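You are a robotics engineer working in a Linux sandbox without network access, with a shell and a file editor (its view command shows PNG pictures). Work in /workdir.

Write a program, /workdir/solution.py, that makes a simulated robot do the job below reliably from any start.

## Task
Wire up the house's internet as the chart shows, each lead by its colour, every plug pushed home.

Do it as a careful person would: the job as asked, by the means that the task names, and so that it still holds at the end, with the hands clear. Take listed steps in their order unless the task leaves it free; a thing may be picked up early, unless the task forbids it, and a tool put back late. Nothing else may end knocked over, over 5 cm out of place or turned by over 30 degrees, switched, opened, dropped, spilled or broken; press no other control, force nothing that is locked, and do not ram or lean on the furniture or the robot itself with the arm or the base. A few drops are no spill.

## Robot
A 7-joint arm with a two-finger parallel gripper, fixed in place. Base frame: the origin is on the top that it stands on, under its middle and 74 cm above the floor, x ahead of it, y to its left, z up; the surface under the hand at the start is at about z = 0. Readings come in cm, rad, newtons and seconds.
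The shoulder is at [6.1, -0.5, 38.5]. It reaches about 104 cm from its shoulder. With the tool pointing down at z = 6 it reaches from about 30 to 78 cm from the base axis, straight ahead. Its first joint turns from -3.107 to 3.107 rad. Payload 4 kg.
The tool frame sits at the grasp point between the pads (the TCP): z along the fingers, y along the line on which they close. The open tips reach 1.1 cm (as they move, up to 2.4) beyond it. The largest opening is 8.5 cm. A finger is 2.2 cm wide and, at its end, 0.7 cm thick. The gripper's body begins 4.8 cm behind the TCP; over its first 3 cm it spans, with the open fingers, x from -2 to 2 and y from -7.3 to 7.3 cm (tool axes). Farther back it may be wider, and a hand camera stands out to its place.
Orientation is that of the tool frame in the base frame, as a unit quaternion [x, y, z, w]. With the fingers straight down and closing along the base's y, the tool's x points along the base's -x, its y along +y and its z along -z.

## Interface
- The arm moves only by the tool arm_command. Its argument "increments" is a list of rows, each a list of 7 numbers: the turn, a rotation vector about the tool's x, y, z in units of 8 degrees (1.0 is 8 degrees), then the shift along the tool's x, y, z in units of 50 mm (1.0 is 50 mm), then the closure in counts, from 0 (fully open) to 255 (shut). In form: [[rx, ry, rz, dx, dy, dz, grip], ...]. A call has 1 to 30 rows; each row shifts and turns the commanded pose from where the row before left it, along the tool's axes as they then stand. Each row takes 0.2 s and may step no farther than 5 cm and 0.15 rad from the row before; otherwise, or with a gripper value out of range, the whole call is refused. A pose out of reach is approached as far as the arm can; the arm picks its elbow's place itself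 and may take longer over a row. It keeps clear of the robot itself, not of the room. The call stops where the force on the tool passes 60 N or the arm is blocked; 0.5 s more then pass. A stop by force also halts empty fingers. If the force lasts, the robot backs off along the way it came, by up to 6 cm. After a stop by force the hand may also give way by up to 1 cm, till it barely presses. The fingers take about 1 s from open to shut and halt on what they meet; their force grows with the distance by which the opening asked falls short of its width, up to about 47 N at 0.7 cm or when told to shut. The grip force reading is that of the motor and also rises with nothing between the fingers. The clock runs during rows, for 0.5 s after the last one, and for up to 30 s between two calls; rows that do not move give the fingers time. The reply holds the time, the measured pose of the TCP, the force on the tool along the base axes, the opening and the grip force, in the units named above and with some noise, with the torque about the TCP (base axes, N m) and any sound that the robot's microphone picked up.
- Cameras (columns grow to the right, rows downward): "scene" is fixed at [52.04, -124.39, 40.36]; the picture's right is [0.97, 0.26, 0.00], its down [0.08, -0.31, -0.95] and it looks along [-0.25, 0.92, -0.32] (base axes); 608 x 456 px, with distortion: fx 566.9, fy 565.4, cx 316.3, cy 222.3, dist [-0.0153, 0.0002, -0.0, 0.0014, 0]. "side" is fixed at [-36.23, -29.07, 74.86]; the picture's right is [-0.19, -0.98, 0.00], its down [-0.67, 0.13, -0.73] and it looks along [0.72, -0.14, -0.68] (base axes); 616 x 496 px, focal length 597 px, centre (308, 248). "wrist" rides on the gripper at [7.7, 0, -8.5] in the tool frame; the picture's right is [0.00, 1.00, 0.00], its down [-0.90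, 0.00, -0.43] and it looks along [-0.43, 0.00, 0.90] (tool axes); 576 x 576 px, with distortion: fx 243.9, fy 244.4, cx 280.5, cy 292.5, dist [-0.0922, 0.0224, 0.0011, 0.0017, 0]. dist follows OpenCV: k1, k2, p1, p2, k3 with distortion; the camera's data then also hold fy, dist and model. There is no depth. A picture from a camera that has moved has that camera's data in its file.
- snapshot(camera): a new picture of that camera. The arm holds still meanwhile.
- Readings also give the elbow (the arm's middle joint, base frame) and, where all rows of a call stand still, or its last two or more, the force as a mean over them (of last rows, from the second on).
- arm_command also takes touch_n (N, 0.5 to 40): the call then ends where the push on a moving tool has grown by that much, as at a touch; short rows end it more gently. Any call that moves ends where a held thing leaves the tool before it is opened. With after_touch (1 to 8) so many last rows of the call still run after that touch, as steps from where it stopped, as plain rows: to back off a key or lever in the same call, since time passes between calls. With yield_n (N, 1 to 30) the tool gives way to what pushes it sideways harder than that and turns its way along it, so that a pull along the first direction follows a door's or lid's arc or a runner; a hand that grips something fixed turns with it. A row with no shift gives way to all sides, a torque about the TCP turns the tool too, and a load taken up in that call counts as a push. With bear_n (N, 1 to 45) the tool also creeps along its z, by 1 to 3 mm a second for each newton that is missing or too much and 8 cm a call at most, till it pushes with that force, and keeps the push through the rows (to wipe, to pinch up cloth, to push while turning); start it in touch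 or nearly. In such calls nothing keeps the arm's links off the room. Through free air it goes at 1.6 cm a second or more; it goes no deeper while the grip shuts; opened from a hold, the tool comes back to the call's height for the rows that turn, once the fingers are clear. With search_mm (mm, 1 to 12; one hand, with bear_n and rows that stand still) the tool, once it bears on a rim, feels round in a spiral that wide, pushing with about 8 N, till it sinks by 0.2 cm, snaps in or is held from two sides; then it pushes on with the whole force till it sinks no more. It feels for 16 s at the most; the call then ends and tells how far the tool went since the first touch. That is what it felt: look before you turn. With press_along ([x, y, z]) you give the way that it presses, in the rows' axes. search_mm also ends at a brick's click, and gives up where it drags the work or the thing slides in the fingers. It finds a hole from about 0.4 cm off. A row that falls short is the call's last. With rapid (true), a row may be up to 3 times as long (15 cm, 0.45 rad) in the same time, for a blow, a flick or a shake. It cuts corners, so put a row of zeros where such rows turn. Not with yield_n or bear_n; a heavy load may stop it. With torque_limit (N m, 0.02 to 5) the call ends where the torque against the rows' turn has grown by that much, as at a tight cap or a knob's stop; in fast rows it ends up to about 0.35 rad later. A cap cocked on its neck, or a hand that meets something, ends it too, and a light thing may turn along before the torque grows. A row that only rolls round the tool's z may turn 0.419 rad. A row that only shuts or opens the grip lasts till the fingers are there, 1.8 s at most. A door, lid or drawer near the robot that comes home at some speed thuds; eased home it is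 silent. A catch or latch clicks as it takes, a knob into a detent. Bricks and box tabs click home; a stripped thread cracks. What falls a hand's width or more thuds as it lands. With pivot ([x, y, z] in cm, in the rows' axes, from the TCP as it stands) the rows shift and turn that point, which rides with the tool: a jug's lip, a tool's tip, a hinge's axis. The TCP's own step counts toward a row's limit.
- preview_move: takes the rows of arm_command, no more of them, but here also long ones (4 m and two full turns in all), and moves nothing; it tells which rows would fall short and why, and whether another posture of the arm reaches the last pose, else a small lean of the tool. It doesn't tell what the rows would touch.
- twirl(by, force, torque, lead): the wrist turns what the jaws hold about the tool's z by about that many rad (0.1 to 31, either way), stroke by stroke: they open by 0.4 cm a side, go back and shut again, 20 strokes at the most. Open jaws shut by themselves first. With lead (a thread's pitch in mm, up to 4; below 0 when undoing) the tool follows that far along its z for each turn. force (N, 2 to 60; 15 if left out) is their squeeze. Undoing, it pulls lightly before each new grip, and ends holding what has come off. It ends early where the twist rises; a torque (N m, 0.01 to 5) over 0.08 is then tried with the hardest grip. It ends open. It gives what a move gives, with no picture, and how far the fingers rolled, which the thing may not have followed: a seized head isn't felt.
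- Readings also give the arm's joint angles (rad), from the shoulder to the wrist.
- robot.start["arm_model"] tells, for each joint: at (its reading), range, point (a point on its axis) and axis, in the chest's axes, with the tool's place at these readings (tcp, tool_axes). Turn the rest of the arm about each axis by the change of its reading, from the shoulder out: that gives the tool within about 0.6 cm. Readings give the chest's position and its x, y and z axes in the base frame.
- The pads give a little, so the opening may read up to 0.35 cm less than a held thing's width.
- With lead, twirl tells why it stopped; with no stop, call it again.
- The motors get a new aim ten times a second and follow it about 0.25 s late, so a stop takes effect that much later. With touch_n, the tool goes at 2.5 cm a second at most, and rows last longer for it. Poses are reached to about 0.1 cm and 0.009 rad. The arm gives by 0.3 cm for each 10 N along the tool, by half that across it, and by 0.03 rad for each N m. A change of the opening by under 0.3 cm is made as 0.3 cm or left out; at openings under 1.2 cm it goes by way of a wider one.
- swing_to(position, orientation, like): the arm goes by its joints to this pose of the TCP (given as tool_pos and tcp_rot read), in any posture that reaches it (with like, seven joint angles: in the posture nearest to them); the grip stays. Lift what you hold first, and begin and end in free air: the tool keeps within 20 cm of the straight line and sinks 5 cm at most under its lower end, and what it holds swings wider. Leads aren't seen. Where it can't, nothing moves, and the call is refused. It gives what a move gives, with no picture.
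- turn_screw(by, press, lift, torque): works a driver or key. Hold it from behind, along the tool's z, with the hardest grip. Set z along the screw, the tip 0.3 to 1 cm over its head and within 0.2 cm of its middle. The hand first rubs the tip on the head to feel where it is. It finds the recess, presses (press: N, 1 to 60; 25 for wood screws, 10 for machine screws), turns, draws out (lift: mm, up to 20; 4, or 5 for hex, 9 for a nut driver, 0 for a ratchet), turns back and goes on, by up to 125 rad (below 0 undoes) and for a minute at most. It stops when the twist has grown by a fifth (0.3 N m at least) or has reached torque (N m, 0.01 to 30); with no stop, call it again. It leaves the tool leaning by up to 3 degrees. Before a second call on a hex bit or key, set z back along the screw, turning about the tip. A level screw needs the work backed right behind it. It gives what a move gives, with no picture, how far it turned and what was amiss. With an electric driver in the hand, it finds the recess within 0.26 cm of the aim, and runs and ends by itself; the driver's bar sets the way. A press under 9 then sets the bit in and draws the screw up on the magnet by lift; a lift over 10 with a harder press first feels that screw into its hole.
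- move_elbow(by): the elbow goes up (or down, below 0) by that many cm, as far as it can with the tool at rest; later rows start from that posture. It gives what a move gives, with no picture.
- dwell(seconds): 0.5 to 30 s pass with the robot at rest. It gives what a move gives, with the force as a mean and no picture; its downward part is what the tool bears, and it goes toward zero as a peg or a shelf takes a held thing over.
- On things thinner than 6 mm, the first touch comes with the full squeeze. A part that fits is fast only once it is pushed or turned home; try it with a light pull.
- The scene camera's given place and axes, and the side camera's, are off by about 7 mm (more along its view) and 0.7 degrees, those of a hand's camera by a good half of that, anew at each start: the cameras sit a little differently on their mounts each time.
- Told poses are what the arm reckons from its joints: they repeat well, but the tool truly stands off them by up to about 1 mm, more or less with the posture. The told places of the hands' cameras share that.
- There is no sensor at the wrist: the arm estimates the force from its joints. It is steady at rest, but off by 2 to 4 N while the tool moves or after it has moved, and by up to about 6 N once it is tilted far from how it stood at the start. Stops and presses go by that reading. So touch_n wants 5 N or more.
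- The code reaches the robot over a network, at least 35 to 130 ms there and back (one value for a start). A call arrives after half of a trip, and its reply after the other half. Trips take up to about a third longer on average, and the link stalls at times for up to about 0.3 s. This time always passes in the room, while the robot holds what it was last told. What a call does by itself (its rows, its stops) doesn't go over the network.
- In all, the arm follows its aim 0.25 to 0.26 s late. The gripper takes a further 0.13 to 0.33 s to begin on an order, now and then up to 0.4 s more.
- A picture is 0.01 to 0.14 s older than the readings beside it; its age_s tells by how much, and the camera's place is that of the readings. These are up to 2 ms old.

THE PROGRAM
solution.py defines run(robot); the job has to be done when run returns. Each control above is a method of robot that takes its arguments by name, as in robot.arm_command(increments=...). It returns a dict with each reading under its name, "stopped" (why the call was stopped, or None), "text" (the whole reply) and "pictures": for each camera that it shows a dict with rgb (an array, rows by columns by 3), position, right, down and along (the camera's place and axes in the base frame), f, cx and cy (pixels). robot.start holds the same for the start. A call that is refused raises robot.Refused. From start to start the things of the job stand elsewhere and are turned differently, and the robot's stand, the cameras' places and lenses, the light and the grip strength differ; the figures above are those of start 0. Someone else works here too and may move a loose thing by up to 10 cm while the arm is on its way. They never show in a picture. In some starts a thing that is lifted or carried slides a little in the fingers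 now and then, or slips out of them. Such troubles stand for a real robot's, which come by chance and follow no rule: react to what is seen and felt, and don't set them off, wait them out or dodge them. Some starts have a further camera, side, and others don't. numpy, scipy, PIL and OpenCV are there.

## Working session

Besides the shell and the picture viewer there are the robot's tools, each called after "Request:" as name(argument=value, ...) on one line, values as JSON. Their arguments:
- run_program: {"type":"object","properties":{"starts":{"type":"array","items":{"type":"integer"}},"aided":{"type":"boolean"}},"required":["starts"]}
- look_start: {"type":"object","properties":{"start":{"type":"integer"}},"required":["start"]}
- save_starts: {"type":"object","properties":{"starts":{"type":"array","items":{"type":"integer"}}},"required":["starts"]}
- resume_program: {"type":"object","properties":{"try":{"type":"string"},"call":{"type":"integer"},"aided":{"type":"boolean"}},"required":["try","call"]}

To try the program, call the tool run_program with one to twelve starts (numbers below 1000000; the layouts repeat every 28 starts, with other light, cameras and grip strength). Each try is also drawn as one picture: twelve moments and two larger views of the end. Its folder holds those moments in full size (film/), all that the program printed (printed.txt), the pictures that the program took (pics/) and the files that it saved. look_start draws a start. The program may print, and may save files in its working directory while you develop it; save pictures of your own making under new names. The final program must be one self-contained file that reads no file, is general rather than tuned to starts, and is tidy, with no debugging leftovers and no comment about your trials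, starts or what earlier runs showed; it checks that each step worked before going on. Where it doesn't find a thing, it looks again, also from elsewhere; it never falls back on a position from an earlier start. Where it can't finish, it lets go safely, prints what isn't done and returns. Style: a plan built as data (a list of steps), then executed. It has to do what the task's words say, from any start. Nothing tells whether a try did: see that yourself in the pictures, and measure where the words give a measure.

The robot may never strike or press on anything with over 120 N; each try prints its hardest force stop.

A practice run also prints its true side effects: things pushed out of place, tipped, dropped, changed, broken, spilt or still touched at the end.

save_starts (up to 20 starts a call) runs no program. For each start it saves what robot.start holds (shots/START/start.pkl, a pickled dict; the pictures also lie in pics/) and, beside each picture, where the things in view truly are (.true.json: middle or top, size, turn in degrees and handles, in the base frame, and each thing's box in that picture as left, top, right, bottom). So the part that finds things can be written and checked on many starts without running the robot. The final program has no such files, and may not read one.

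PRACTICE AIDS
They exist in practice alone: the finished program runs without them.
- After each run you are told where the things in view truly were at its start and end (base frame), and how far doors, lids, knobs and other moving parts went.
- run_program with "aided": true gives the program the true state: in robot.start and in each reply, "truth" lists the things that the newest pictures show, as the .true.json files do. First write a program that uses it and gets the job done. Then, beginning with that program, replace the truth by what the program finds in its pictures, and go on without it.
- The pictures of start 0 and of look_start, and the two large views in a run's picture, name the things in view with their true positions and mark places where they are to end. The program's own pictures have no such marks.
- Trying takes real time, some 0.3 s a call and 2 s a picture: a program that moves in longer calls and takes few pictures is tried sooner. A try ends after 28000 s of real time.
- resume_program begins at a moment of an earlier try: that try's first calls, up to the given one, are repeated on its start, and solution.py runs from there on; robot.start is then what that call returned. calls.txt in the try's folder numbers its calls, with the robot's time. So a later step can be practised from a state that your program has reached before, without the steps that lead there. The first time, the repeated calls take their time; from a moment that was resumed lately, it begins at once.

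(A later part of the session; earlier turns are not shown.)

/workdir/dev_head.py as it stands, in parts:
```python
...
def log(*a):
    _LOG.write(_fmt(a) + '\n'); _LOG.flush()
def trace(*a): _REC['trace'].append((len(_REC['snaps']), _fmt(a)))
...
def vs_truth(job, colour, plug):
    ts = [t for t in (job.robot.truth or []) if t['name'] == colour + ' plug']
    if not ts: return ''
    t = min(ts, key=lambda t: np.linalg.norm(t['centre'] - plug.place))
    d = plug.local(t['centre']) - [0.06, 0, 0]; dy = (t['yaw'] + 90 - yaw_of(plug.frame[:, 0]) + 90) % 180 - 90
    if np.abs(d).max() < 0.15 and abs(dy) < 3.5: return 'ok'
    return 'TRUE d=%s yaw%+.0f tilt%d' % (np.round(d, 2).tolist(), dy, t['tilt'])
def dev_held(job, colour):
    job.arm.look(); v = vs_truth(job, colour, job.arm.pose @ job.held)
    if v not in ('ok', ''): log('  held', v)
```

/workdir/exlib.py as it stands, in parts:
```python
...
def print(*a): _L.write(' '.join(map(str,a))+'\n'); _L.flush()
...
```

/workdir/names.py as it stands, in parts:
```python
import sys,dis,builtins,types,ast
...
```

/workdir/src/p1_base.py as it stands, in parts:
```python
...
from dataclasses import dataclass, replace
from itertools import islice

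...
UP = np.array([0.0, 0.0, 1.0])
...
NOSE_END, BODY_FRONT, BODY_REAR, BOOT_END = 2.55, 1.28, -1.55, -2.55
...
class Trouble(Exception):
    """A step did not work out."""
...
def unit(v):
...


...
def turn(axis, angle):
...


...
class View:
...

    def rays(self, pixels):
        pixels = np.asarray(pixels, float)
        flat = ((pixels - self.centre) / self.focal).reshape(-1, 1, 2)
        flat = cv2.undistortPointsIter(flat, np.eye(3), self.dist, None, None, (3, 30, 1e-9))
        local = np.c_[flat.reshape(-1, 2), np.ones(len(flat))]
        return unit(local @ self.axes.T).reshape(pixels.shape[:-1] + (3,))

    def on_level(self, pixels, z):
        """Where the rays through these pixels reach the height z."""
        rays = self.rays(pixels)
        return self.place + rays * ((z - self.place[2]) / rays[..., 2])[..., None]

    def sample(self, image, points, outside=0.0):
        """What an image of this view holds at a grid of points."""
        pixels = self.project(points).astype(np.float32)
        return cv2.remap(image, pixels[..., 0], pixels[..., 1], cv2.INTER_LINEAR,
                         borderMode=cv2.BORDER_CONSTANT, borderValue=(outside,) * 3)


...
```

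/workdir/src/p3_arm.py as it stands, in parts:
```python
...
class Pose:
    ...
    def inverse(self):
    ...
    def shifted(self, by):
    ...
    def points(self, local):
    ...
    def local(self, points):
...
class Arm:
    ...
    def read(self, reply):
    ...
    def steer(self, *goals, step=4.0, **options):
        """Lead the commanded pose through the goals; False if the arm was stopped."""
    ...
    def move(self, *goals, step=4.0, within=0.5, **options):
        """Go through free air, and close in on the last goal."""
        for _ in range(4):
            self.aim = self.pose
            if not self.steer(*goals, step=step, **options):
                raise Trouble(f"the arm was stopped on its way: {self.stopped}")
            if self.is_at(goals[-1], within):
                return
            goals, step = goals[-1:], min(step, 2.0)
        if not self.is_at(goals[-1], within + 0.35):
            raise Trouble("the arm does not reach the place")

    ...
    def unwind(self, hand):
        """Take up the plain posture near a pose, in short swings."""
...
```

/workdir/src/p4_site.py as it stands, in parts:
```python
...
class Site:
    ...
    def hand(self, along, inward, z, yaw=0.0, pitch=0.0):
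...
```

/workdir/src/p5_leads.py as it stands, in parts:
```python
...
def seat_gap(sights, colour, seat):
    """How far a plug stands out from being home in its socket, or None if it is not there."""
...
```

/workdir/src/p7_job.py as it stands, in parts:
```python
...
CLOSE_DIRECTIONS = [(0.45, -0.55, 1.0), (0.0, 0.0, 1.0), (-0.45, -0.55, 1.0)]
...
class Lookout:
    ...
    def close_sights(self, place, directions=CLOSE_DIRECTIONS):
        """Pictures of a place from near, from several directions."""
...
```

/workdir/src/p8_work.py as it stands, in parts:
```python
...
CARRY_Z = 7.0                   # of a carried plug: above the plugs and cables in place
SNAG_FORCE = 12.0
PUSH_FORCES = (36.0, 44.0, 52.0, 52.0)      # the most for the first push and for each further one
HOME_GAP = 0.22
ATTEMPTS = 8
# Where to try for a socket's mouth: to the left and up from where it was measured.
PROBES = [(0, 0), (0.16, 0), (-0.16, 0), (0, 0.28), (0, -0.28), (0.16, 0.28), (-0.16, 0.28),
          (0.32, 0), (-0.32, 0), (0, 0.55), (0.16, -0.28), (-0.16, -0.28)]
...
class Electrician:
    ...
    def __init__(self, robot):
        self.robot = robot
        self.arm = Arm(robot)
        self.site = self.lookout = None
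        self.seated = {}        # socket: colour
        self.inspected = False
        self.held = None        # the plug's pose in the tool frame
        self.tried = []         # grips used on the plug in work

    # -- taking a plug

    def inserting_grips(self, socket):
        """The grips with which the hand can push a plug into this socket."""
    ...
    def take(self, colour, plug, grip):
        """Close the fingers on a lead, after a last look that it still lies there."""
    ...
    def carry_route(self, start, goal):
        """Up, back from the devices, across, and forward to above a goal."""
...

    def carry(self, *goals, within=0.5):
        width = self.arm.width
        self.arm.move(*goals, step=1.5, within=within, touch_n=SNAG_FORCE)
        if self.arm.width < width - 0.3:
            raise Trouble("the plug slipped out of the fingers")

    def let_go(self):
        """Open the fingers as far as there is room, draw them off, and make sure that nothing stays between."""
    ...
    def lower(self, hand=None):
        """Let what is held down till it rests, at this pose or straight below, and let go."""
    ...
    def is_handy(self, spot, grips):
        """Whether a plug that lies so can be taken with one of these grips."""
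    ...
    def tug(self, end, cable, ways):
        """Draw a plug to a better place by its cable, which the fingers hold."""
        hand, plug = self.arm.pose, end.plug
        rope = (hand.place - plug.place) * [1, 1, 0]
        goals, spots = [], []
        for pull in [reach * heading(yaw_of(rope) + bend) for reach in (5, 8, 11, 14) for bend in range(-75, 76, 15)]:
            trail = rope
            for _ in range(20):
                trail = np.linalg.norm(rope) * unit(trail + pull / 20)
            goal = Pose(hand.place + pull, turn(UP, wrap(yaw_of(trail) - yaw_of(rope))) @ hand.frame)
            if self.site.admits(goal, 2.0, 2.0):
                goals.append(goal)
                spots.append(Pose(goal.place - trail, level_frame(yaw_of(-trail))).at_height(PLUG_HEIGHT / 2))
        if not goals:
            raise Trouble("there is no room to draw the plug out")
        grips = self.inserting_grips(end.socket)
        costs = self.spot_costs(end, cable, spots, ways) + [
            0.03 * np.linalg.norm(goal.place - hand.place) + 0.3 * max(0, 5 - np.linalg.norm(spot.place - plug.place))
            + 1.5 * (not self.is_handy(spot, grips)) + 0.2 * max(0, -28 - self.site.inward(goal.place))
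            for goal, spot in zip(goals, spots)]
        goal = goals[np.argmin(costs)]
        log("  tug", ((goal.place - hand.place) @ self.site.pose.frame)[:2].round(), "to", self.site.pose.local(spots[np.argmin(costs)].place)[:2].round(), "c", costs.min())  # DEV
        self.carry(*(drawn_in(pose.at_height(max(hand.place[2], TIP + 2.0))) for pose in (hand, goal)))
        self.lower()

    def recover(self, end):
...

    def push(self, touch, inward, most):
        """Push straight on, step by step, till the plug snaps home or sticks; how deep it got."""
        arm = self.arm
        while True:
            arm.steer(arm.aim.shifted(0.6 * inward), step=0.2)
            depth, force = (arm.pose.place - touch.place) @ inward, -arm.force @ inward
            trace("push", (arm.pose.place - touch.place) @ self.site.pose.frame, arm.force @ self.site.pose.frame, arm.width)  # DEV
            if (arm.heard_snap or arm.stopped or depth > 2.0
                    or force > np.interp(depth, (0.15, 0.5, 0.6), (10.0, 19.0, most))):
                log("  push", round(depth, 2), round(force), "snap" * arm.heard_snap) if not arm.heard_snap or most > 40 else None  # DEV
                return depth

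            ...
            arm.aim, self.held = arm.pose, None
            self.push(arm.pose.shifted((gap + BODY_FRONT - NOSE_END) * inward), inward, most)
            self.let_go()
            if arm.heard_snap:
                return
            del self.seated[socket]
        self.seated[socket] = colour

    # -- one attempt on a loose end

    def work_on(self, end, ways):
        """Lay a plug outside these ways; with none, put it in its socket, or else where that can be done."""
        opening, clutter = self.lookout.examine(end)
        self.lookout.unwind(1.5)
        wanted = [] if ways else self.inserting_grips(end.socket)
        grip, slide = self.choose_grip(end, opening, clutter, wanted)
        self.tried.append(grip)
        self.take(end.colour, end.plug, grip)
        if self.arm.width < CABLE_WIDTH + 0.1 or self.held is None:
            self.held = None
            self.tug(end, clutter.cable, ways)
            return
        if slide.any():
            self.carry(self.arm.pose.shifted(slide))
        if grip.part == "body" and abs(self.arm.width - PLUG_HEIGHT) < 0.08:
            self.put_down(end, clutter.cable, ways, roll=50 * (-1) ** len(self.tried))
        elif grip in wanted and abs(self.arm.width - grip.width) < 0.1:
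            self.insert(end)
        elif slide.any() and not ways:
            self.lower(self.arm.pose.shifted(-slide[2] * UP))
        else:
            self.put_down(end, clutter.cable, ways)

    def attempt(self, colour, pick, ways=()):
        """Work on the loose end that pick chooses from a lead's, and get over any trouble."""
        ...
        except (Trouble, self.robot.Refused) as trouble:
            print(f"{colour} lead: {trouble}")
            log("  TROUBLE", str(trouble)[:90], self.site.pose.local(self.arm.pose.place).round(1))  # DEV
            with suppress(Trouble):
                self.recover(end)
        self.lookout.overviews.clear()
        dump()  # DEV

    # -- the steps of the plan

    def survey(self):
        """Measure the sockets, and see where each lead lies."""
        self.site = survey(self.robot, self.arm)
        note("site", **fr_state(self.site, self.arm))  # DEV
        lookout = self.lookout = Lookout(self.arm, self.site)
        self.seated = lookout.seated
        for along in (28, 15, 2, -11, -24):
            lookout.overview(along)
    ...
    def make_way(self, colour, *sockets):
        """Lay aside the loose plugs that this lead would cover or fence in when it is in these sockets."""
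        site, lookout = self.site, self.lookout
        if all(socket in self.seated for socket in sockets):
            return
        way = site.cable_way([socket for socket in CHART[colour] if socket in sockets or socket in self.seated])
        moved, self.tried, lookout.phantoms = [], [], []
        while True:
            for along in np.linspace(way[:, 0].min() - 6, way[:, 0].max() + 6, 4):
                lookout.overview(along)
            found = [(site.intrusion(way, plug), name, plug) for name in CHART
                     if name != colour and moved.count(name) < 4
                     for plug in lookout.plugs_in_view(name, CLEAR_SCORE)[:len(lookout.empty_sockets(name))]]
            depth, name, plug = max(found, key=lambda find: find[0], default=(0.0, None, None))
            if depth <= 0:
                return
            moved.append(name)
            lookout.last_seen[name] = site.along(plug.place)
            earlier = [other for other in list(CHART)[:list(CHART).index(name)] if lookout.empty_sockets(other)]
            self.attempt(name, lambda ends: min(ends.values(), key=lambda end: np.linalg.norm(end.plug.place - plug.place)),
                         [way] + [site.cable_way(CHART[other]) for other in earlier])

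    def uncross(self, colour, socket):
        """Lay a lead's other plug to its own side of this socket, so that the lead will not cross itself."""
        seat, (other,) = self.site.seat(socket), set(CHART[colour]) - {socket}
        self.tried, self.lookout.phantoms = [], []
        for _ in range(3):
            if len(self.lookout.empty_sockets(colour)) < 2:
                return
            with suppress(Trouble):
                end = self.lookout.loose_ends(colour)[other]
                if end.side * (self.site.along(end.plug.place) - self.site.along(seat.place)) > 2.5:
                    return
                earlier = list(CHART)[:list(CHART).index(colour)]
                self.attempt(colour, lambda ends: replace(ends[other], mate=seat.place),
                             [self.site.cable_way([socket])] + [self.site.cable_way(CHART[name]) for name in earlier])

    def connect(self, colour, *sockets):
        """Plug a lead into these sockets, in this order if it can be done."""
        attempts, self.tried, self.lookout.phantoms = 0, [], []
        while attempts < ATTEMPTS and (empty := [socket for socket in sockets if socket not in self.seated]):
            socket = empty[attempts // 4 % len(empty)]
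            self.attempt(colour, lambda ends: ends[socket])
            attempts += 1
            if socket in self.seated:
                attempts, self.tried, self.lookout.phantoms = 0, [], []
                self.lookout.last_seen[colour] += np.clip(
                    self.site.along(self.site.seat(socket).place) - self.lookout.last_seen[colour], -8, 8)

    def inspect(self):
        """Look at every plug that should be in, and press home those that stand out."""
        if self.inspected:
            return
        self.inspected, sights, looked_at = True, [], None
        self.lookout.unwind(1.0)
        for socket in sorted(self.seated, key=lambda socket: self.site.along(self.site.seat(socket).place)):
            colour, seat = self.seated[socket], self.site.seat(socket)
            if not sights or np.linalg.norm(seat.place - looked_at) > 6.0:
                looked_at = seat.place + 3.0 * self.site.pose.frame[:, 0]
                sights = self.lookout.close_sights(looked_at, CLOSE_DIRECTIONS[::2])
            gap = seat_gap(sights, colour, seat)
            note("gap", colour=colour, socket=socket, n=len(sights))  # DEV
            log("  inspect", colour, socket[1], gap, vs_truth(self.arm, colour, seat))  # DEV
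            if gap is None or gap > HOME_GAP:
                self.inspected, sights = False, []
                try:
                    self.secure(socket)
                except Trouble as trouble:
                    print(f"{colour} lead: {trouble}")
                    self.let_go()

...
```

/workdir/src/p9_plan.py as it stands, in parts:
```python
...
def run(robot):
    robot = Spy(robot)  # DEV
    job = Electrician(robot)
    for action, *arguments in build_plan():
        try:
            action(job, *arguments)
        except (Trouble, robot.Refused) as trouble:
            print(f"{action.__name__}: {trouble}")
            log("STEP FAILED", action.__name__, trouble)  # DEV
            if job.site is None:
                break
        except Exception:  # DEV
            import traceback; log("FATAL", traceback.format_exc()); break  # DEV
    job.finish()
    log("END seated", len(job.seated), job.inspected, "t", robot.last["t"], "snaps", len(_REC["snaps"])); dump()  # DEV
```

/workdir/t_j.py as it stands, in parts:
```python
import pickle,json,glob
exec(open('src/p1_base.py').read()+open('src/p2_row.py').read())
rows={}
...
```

Request:
resume_program(try="016_start3", call=237)

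```text
start 3: the program ran to its end; ended at 309 s after 8 calls; force stops 0; side effects: none; picture: runs/019_start3/film.png
truly, at the start (base frame, cm): yellow lead middle [6.3, -48.4, 0.4]; yellow plug middle [20.2, -48.0, 0.7], turned -102.0 degrees; yellow plug middle [14.7, -56.9, 0.8], turned -108.0 degrees; blue lead middle [34.8, -61.9, 0.4]; blue plug middle [44.4, -53.7, 0.7], turned -68.0 degrees; blue plug middle [47.4, -61.2, 0.7], turned -68.0 degrees; green lead middle [11.4, -39.9, 0.4]; green plug middle [12.9, -27.4, 0.7], turned -25.0 degrees; green plug middle [20.2, -30.9, 0.7], turned -25.0 degrees; red lead middle [48.4, -75.6, 0.4]; red plug middle [55.9, -65.4, 0.7], turned -55.0 degrees; red plug middle [60.5, -72.0, 0.7], turned -55.0 degrees; grey lead middle [23.6, -55.7, 0.4]; grey plug middle [32.8, -47.0, 0.7], turned -64.0 degrees; grey plug middle [36.0, -54.3, 0.7], turned -66.0 degrees; wiring chart middle [66.6, -34.7, 13.3], turned -45.0 degrees
truly, at the end (base frame, cm): yellow lead middle [19.1, -44.4, 1.3]; yellow plug middle [15.9, -32.0, 0.7], turned -14.0 degrees; yellow plug middle [30.9, -35.5, 3.4], turned -45.0 degrees; blue lead middle [42.0, -66.0, 1.2]; blue plug middle [37.5, -54.6, 0.7], turned 1.0 degrees; blue plug middle [50.4, -55.0, 3.4], turned -44.0 degrees; green lead middle [11.4, -39.9, 0.4]; green plug middle [12.9, -27.4, 0.7], turned -25.0 degrees; green plug middle [20.2, -30.9, 0.7], turned -25.0 degrees; red lead middle [42.2, -82.4, 0.3]; red plug middle [47.8, -72.9, 0.7], turned -54.0 degrees; red plug middle [53.3, -75.0, 0.7], turned -43.0 degrees; grey lead middle [43.1, -65.1, 1.1]; grey plug middle [35.2, -48.7, 0.7], turned 10.0 degrees; grey plug middle [59.7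, -64.3, 3.4], turned -45.0 degrees; wiring chart middle [66.6, -34.7, 13.3], turned -45.0 degrees
in [ 0.24 -0.05 -0.08] [-0.2  0.4 -0.3] [-4.  0. -3.]  
push [ 0.38 -0.05 -0.07] [ 0.2  0.4 -0.1] [-7.  1. -2.]  
push [ 0.68 -0.01 -0.09] [-0.  -0.1  0. ] [-9.  0. -2.]  
push [ 0.75 -0.04 -0.09] [-0.1 -0.  -0.3] [-12.   1.  -1.]  
push [ 0.92 -0.04 -0.09] [-0.1  0.5 -0.4] [-15.   0.  -2.]  
push [ 1.29 -0.03 -0.12] [-0.1  0.  -0.2] [-15.   1.  -0.] SNAP 
relax [ 1.28 -0.05 -0.15] [-0.2  0.3 -0.2] [-2.  3. -1.] SNAP
```

Request:
resume_program(try="016_start3", call=403)

```text
start 3: the program ran to its end; ended at 518 s after 8 calls; force stops 0; side effects: none; picture: runs/020_start3/film.png
truly, at the start (base frame, cm): yellow lead middle [6.3, -48.4, 0.4]; yellow plug middle [20.2, -48.0, 0.7], turned -102.0 degrees; yellow plug middle [14.7, -56.9, 0.8], turned -108.0 degrees; blue lead middle [34.8, -61.9, 0.4]; blue plug middle [44.4, -53.7, 0.7], turned -68.0 degrees; blue plug middle [47.4, -61.2, 0.7], turned -68.0 degrees; green lead middle [11.4, -39.9, 0.4]; green plug middle [12.9, -27.4, 0.7], turned -25.0 degrees; green plug middle [20.2, -30.9, 0.7], turned -25.0 degrees; red lead middle [48.4, -75.6, 0.4]; red plug middle [55.9, -65.4, 0.7], turned -55.0 degrees; red plug middle [60.5, -72.0, 0.7], turned -55.0 degrees; grey lead middle [23.6, -55.7, 0.4]; grey plug middle [32.8, -47.0, 0.7], turned -64.0 degrees; grey plug middle [36.0, -54.3, 0.7], turned -66.0 degrees; wiring chart middle [66.6, -34.7, 13.3], turned -45.0 degrees
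truly, at the end (base frame, cm): yellow lead middle [19.1, -44.4, 1.3]; yellow plug middle [15.9, -32.0, 0.7], turned -14.0 degrees; yellow plug middle [30.9, -35.5, 3.4], turned -45.0 degrees; blue lead middle [34.7, -54.2, 1.8]; blue plug middle [33.9, -38.5, 3.5], turned -45.0 degrees; blue plug middle [50.4, -55.0, 3.4], turned -46.0 degrees; green lead middle [11.4, -39.9, 0.4]; green plug middle [12.9, -27.4, 0.7], turned -25.0 degrees; green plug middle [20.2, -30.9, 0.7], turned -25.0 degrees; red lead middle [34.3, -59.5, 1.1]; red plug middle [38.6, -43.2, 3.4], turned -43.0 degrees; red plug middle [48.6, -69.8, 0.7], turned -108.0 degrees; grey lead middle [43.0, -61.9, 2.1]; grey plug middle [40.9, -45.6, 3.4], turned -44.0 degrees; grey plug middle [59.5, -64.4, 3.5], turned -48.0 degrees; wiring chart middle [66.6, -34.7, 13.3], turned -45.0 degrees
in [0.17 0.02 0.05] [-0.   0.2 -0.2] [-6.  0. -0.]  
push [ 0.3  -0.02  0.03] [-0.3  0.4 -0.4] [-9.  1.  1.]  
push [ 0.58  0.01 -0.02] [ 0.2  0.5 -0.1] [-13.  -0.  -1.]  
push [ 0.67 -0.01 -0.01] [0.  0.  0.1] [-16.   1.   0.]  
push [ 0.69 -0.05 -0.02] [ 0.   0.3 -0.3] [-22.   1.   0.]  
push [ 1.12 -0.05 -0.02] [-0.2  0.1 -0.4] [-22.   0.  -0.] SNAP 
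relax [ 1.13 -0.04 -0.03] [-0.2  0.4 -0.5] [-4. -2. -2.] SNAP
```

Request:
resume_program(try="014_start12", call=183)

```text
start 12: the program ran to its end; ended at 282 s after 9 calls; force stops 0; side effects: none; picture: runs/021_start12/film.png
truly, at the start (base frame, cm): yellow lead middle [43.9, -31.8, 0.5]; yellow plug middle [37.2, -20.9, 0.7], turned 16.0 degrees; yellow plug middle [44.8, -19.5, 0.7], turned 15.0 degrees; blue lead middle [64.3, -26.2, 0.4]; blue plug middle [56.1, -16.6, 0.7], turned 22.0 degrees; blue plug middle [63.6, -13.6, 0.7], turned 22.0 degrees; green lead middle [17.0, -30.2, 0.4]; green plug middle [15.8, -17.7, 0.7], turned -13.0 degrees; green plug middle [23.6, -19.4, 0.7], turned -13.0 degrees; red lead middle [75.3, -26.8, 0.4]; red plug middle [68.5, -16.2, 0.7], turned 14.0 degrees; red plug middle [76.3, -14.2, 0.7], turned 14.0 degrees; grey lead middle [45.7, -24.3, 0.4]; grey plug middle [40.4, -12.7, 0.7], turned 6.0 degrees; grey plug middle [48.5, -12.1, 0.7], turned 7.0 degrees; wiring chart middle [52.8, 18.7, 13.3], turned 3.0 degrees
truly, at the end (base frame, cm): yellow lead middle [47.6, -28.9, 0.5]; yellow plug middle [37.1, -20.7, 0.7], turned 28.0 degrees; yellow plug middle [49.9, -15.0, 0.9], turned 10.0 degrees; blue lead middle [48.2, -18.8, 1.9]; blue plug middle [36.2, -8.3, 3.4], turned 0.0 degrees; blue plug middle [59.6, -8.3, 3.4], turned 0.0 degrees; green lead middle [17.0, -30.2, 0.4]; green plug middle [15.8, -17.7, 0.7], turned -13.0 degrees; green plug middle [23.6, -19.4, 0.7], turned -13.0 degrees; red lead middle [75.3, -26.8, 0.4]; red plug middle [68.5, -16.2, 0.7], turned 14.0 degrees; red plug middle [76.3, -14.2, 0.7], turned 14.0 degrees; grey lead middle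 [59.0, -18.2, 1.6]; grey plug middle [46.1, -8.3, 3.4], turned 0.0 degrees; grey plug middle [72.7, -8.4, 3.4], turned -3.0 degrees; wiring chart middle [52.8, 18.7, 13.3], turned 3.0 degrees
in [ 0.33  0.04 -0.06] [-0.2 -0.2 -0.1] [-2.  1. -0.]  
push [ 0.45  0.03 -0.06] [0.3 0.3 0.1] [-6. -0. -1.]  
push [ 0.77  0.03 -0.09] [ 0.   0.3 -0.3] [-10.   2.  -0.]  
push [ 0.78  0.04 -0.08] [-0.3  0.2 -0.4] [-15.   1.  -1.]  
push [ 0.89  0.04 -0.07] [-0.1  0.4 -0. ] [-19.   2.  -1.]  
push [ 1.    0.05 -0.07] [0.2 0.2 0. ] [-23.   2.  -2.]  
push [ 1.38  0.02 -0.07] [-0.3 -0.  -0.2] [-26.   0.  -3.] SNAP 
relax [ 1.38  0.03 -0.07] [-0.4 -0.2 -0.2] [-5. -1. -2.] SNAP
```

```bash
cd /workdir && python tops.py "[('016_start3',[0,2,4,5,6,7,8,9,10,11,12,14,16,17,18,19,20])]" 3 0.2
```

```text
(no output)
```

View /workdir/tmp/a.png

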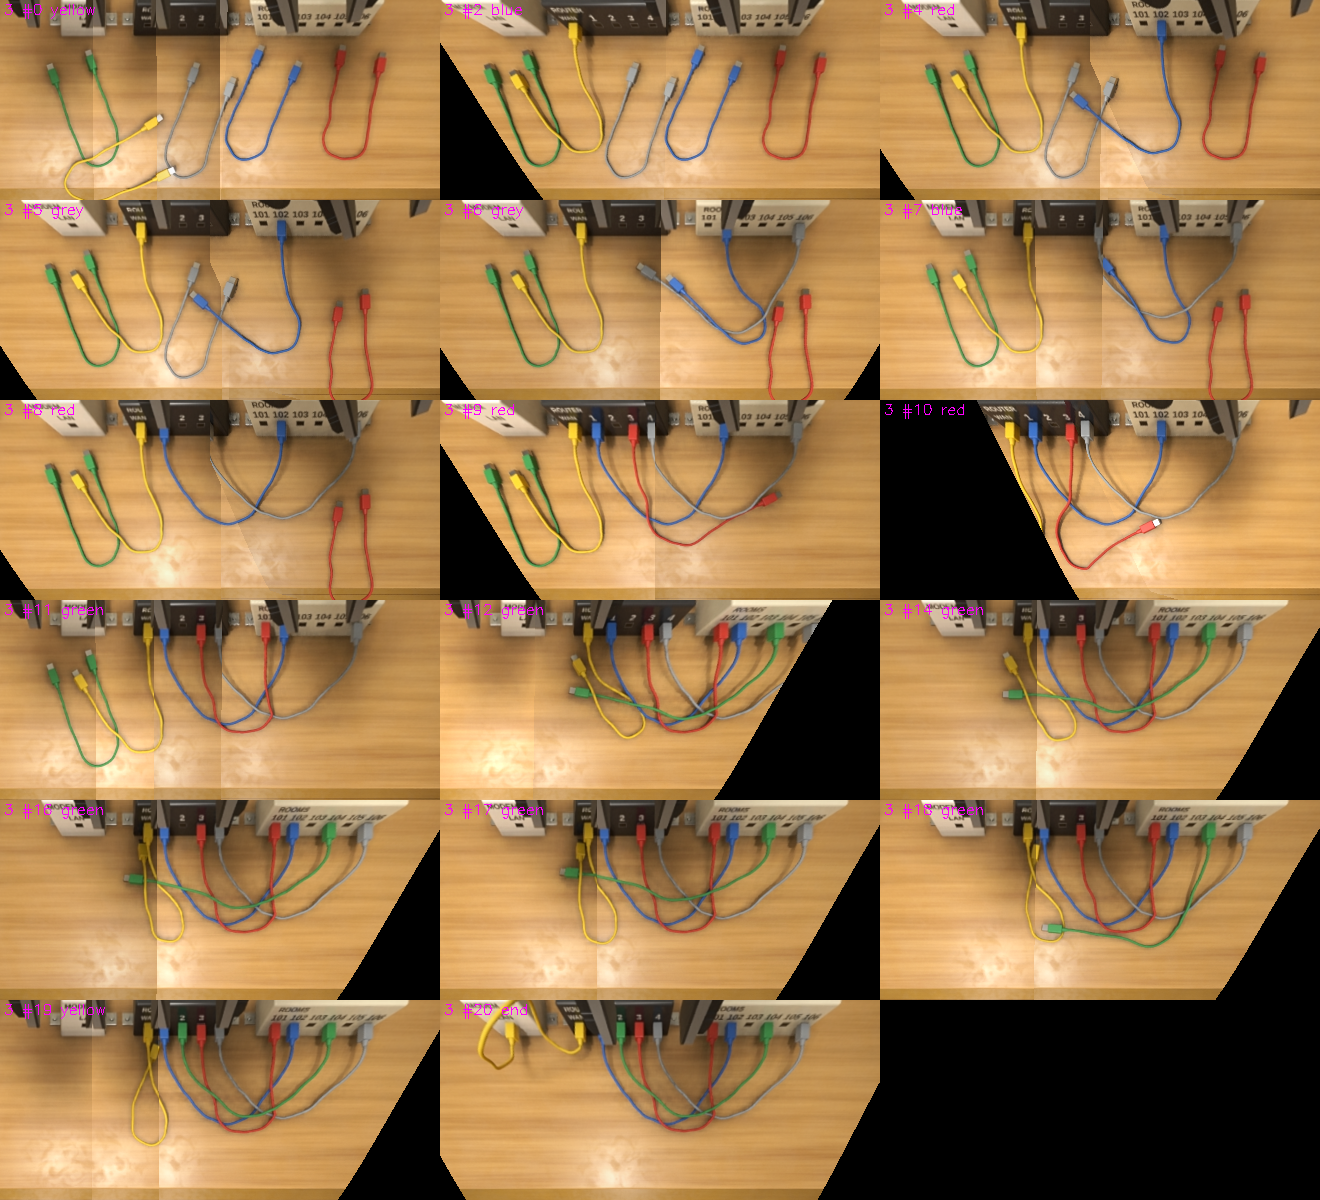

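```bash
cd /workdir && python - <<'E'
def sub(f,a,b):
    s=open(f).read(); assert s.count(a)==1,(f,a,s.count(a)); open(f,'w').write(s.replace(a,b))
f='src/p8_work.py'
s=open(f).read()
a=s.index("    def push(self, touch"); b=s.index("    # -- one attempt on a loose end")
s=s[:a]+'''    def push(self, seat, touch, most):
        """Push the held plug in till it snaps home or sticks; how deep it got.

        touch is the hand's pose with the plug's nose at the socket's mouth.  The arm bends under
        load, which would wedge the plug, so each step turns the hand straight again and gives
        way to the sides.  A plug that goes hard is rocked.
        """
        arm, idle, rocking = self.arm, self.arm.force, cycle(ROCKING)
        nose = touch.local(seat.points([BODY_FRONT, 0, 0]))
        arm.heard_snap = False
        while True:
            load = (arm.force - idle) @ seat.frame
            step = np.r_[0.5, 0.03 * (load - np.clip(load, -1.5, 1.5))[1:]]
            spin = touch.frame @ arm.pose.frame.T
            if -load[0] > HARD_PUSH:
                step[0], spin = 0.25, turn(seat.frame @ next(rocking), 2.0) @ spin
            frame = spin @ arm.aim.frame
            arm.steer(Pose(arm.aim.points(nose) - frame @ nose + seat.frame @ step, frame), step=0.2)
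            depth, force = seat.local(arm.pose.points(nose))[0] - BODY_FRONT, (idle - arm.force) @ seat.frame[:, 0]
            trace("push", depth, (arm.force - idle) @ seat.frame, arm.width)  # DEV
            if (arm.heard_snap or arm.stopped or depth > 2.0
                    or force > np.interp(depth, (0.1, 0.45, 0.55), (10.0, 19.0, most))):
                log("  push", round(depth, 2), round(force), "snap" * arm.heard_snap) if not arm.heard_snap or most > 40 or force > 28 else None  # DEV
                return depth

    def insert(self, end):
        """Bring the held plug to its socket, feel for the mouth, and push it in."""
        arm, seat = self.arm, self.site.seat(end.socket)
        inward, home = seat.frame[:, 0], seat @ self.held.inverse()
        self.carry(*self.carry_route(arm.pose, home), within=0.1)
        dev_held(self, end.colour)  # DEV
        for left, up in PROBES:
            touch = home.shifted(seat.frame @ [BODY_FRONT - NOSE_END, left, up])
            self.carry(touch.shifted(-0.6 * inward), within=0.04)
            if self.push(seat, touch, PUSH_FORCES[0]) > 0.5 or arm.heard_snap:
                log("  probe", left, up) if left or up else None  # DEV
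                self.release_in(end.socket, end.colour)
                if end.socket not in self.snapped:
                    self.secure(end.socket)
                return
            arm.steer(touch.shifted(-0.6 * inward), step=0.4)
        raise Trouble("the plug does not go in")

    def release_in(self, socket, colour):
        self.seated[socket] = colour
        if self.arm.heard_snap:
            self.snapped.add(socket)
        self.let_go()

    def is_home(self, socket, gap):
        return gap is not None and gap <= (SNAPPED_GAP if socket in self.snapped else FLUSH_GAP)

    def secure(self, socket):
        """Take a new hold of a plug that is not known to be home, and push it again."""
        arm, seat = self.arm, self.site.seat(socket)
        inward = seat.frame[:, 0]
        grip = min((grip for grip in self.inserting_grips(socket) if grip.opening < 2.5), key=lambda grip: grip.cost)
        self.snapped.discard(socket)
        for most in PUSH_FORCES[1:]:
            colour = self.seated[socket]
            gap = seat_gap(self.lookout.close_sights(seat.place, CLOSE_DIRECTIONS[::2]), colour, seat)
            log("  secure", gap, vs_truth(arm, colour, seat))  # DEV
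            if gap is None:
                del self.seated[socket]
                raise Trouble("the plug has not stayed in its socket")
            if most > PUSH_FORCES[1] and self.is_home(socket, gap):
                return
            self.lookout.unwind(1.5)
            self.take(colour, seat.shifted(-gap * inward), grip)
            arm.aim, self.held = arm.pose, None
            self.push(seat, arm.pose.shifted((gap + BODY_FRONT - NOSE_END) * inward), most)
            self.release_in(socket, colour)
            if socket in self.snapped:
                return

'''+s[b:]
open(f,'w').write(s)
sub(f,'''HOME_GAP = 0.22
''','''HARD_PUSH = 25.0
ROCKING = [(0, 0, 1), (0, 0, -1), (0, 1, 0), (0, -1, 0)]        # axes, in the plug's own
# How far a plug may seem to stand out: if it was heard to snap home, and if not.
SNAPPED_GAP, FLUSH_GAP = 0.22, 0.08
''')
sub(f,"PUSH_FORCES = (36.0, 44.0, 52.0, 52.0) ","PUSH_FORCES = (38.0, 44.0, 50.0, 50.0) ")
sub(f,'''        self.inspected = False
        self.held = None ''','''        self.snapped = set()    # sockets
        self.inspected = False
        self.held = None ''')
sub(f,'''        self.tried = []         # grips used on the plug in work
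''','''        self.tried = []         # grips used on the plug in work
        self.pulls = []         # directions in which it was drawn by its cable
''')
sub(f,"            if gap is None or gap > HOME_GAP:\n","            if not self.is_home(socket, gap):\n")
sub(f,'''        elif slide.any() and not ways:
            self.lower(self.arm.pose.shifted(-slide[2] * UP))
''','')
sub(f,'''    def carry(self, *goals, within=0.5):
        width = self.arm.width
        self.arm.move(*goals, step=1.5, within=within, touch_n=SNAG_FORCE)''','''    def carry(self, *goals, within=0.5):
        """Move what is held, with a little more force against a snag for each earlier attempt."""
        width = self.arm.width
        self.arm.move(*goals, step=1.5, within=within, touch_n=SNAG_FORCE + 2 * min(len(self.tried), 5))''')
sub(f,"SNAG_FORCE = 12.0","SNAG_FORCE = 10.0")
sub(f,'''            + 1.5 * (not self.is_handy(spot, grips)) + 0.2 * max(0, -28 - self.site.inward(goal.place))
            for goal, spot in zip(goals, spots)]
        goal = goals[np.argmin(costs)]
''','''            + 1.5 * (not self.is_handy(spot, grips)) + 0.2 * max(0, -28 - self.site.inward(goal.place))
            + sum(max(0, pull @ unit(goal.place - hand.place)) ** 8 for pull in self.pulls)
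            + (1 - unit(rope) @ unit(goal.place - hand.place)) * (0.5 + len(self.pulls))
            for goal, spot in zip(goals, spots)]
        goal = goals[np.argmin(costs)]
        self.pulls.append(unit(goal.place - hand.place))
''')
sub(f,'''    # -- the steps of the plan
''','''    def start_afresh(self):
        self.tried, self.pulls, self.lookout.phantoms = [], [], []

    # -- the steps of the plan
''')
sub(f,"        moved, self.tried, lookout.phantoms = [], [], []\n","        moved = []\n        self.start_afresh()\n")
sub(f,"        self.tried, self.lookout.phantoms = [], []\n","        self.start_afresh()\n")
sub(f,"        attempts, self.tried, self.lookout.phantoms = 0, [], []\n        while","        attempts = 0\n        self.start_afresh()\n        while")
sub(f,"                attempts, self.tried, self.lookout.phantoms = 0, [], []\n","                attempts = 0\n                self.start_afresh()\n")
sub('src/p1_base.py',"from itertools import islice","from itertools import cycle, islice")
s=open('src/p1_base.py').read(); a=s.index("    def on_level("); b=s.index("    def sample(")
print(s.count('.rays('), sum(open(g).read().count('.rays(') for g in __import__('glob').glob('src/p[2-9]*.py')))
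a=s.index("    def rays(")
open('src/p1_base.py','w').write(s[:a]+s[b:])
sub('src/p3_arm.py','''raise Trouble(f"the arm was stopped on its way: {self.stopped}")''','''raise Trouble("the arm met resistance on its way")''')
E
sed -i 's/END seated", len(job.seated), job.inspected/END seated", len(job.seated), "snapped", len(job.snapped), job.inspected/' src/p9_plan.py
./build.sh && python names.py
```

```text
1 0
unused globals: ['run', '_tm']
long lines: 10
```

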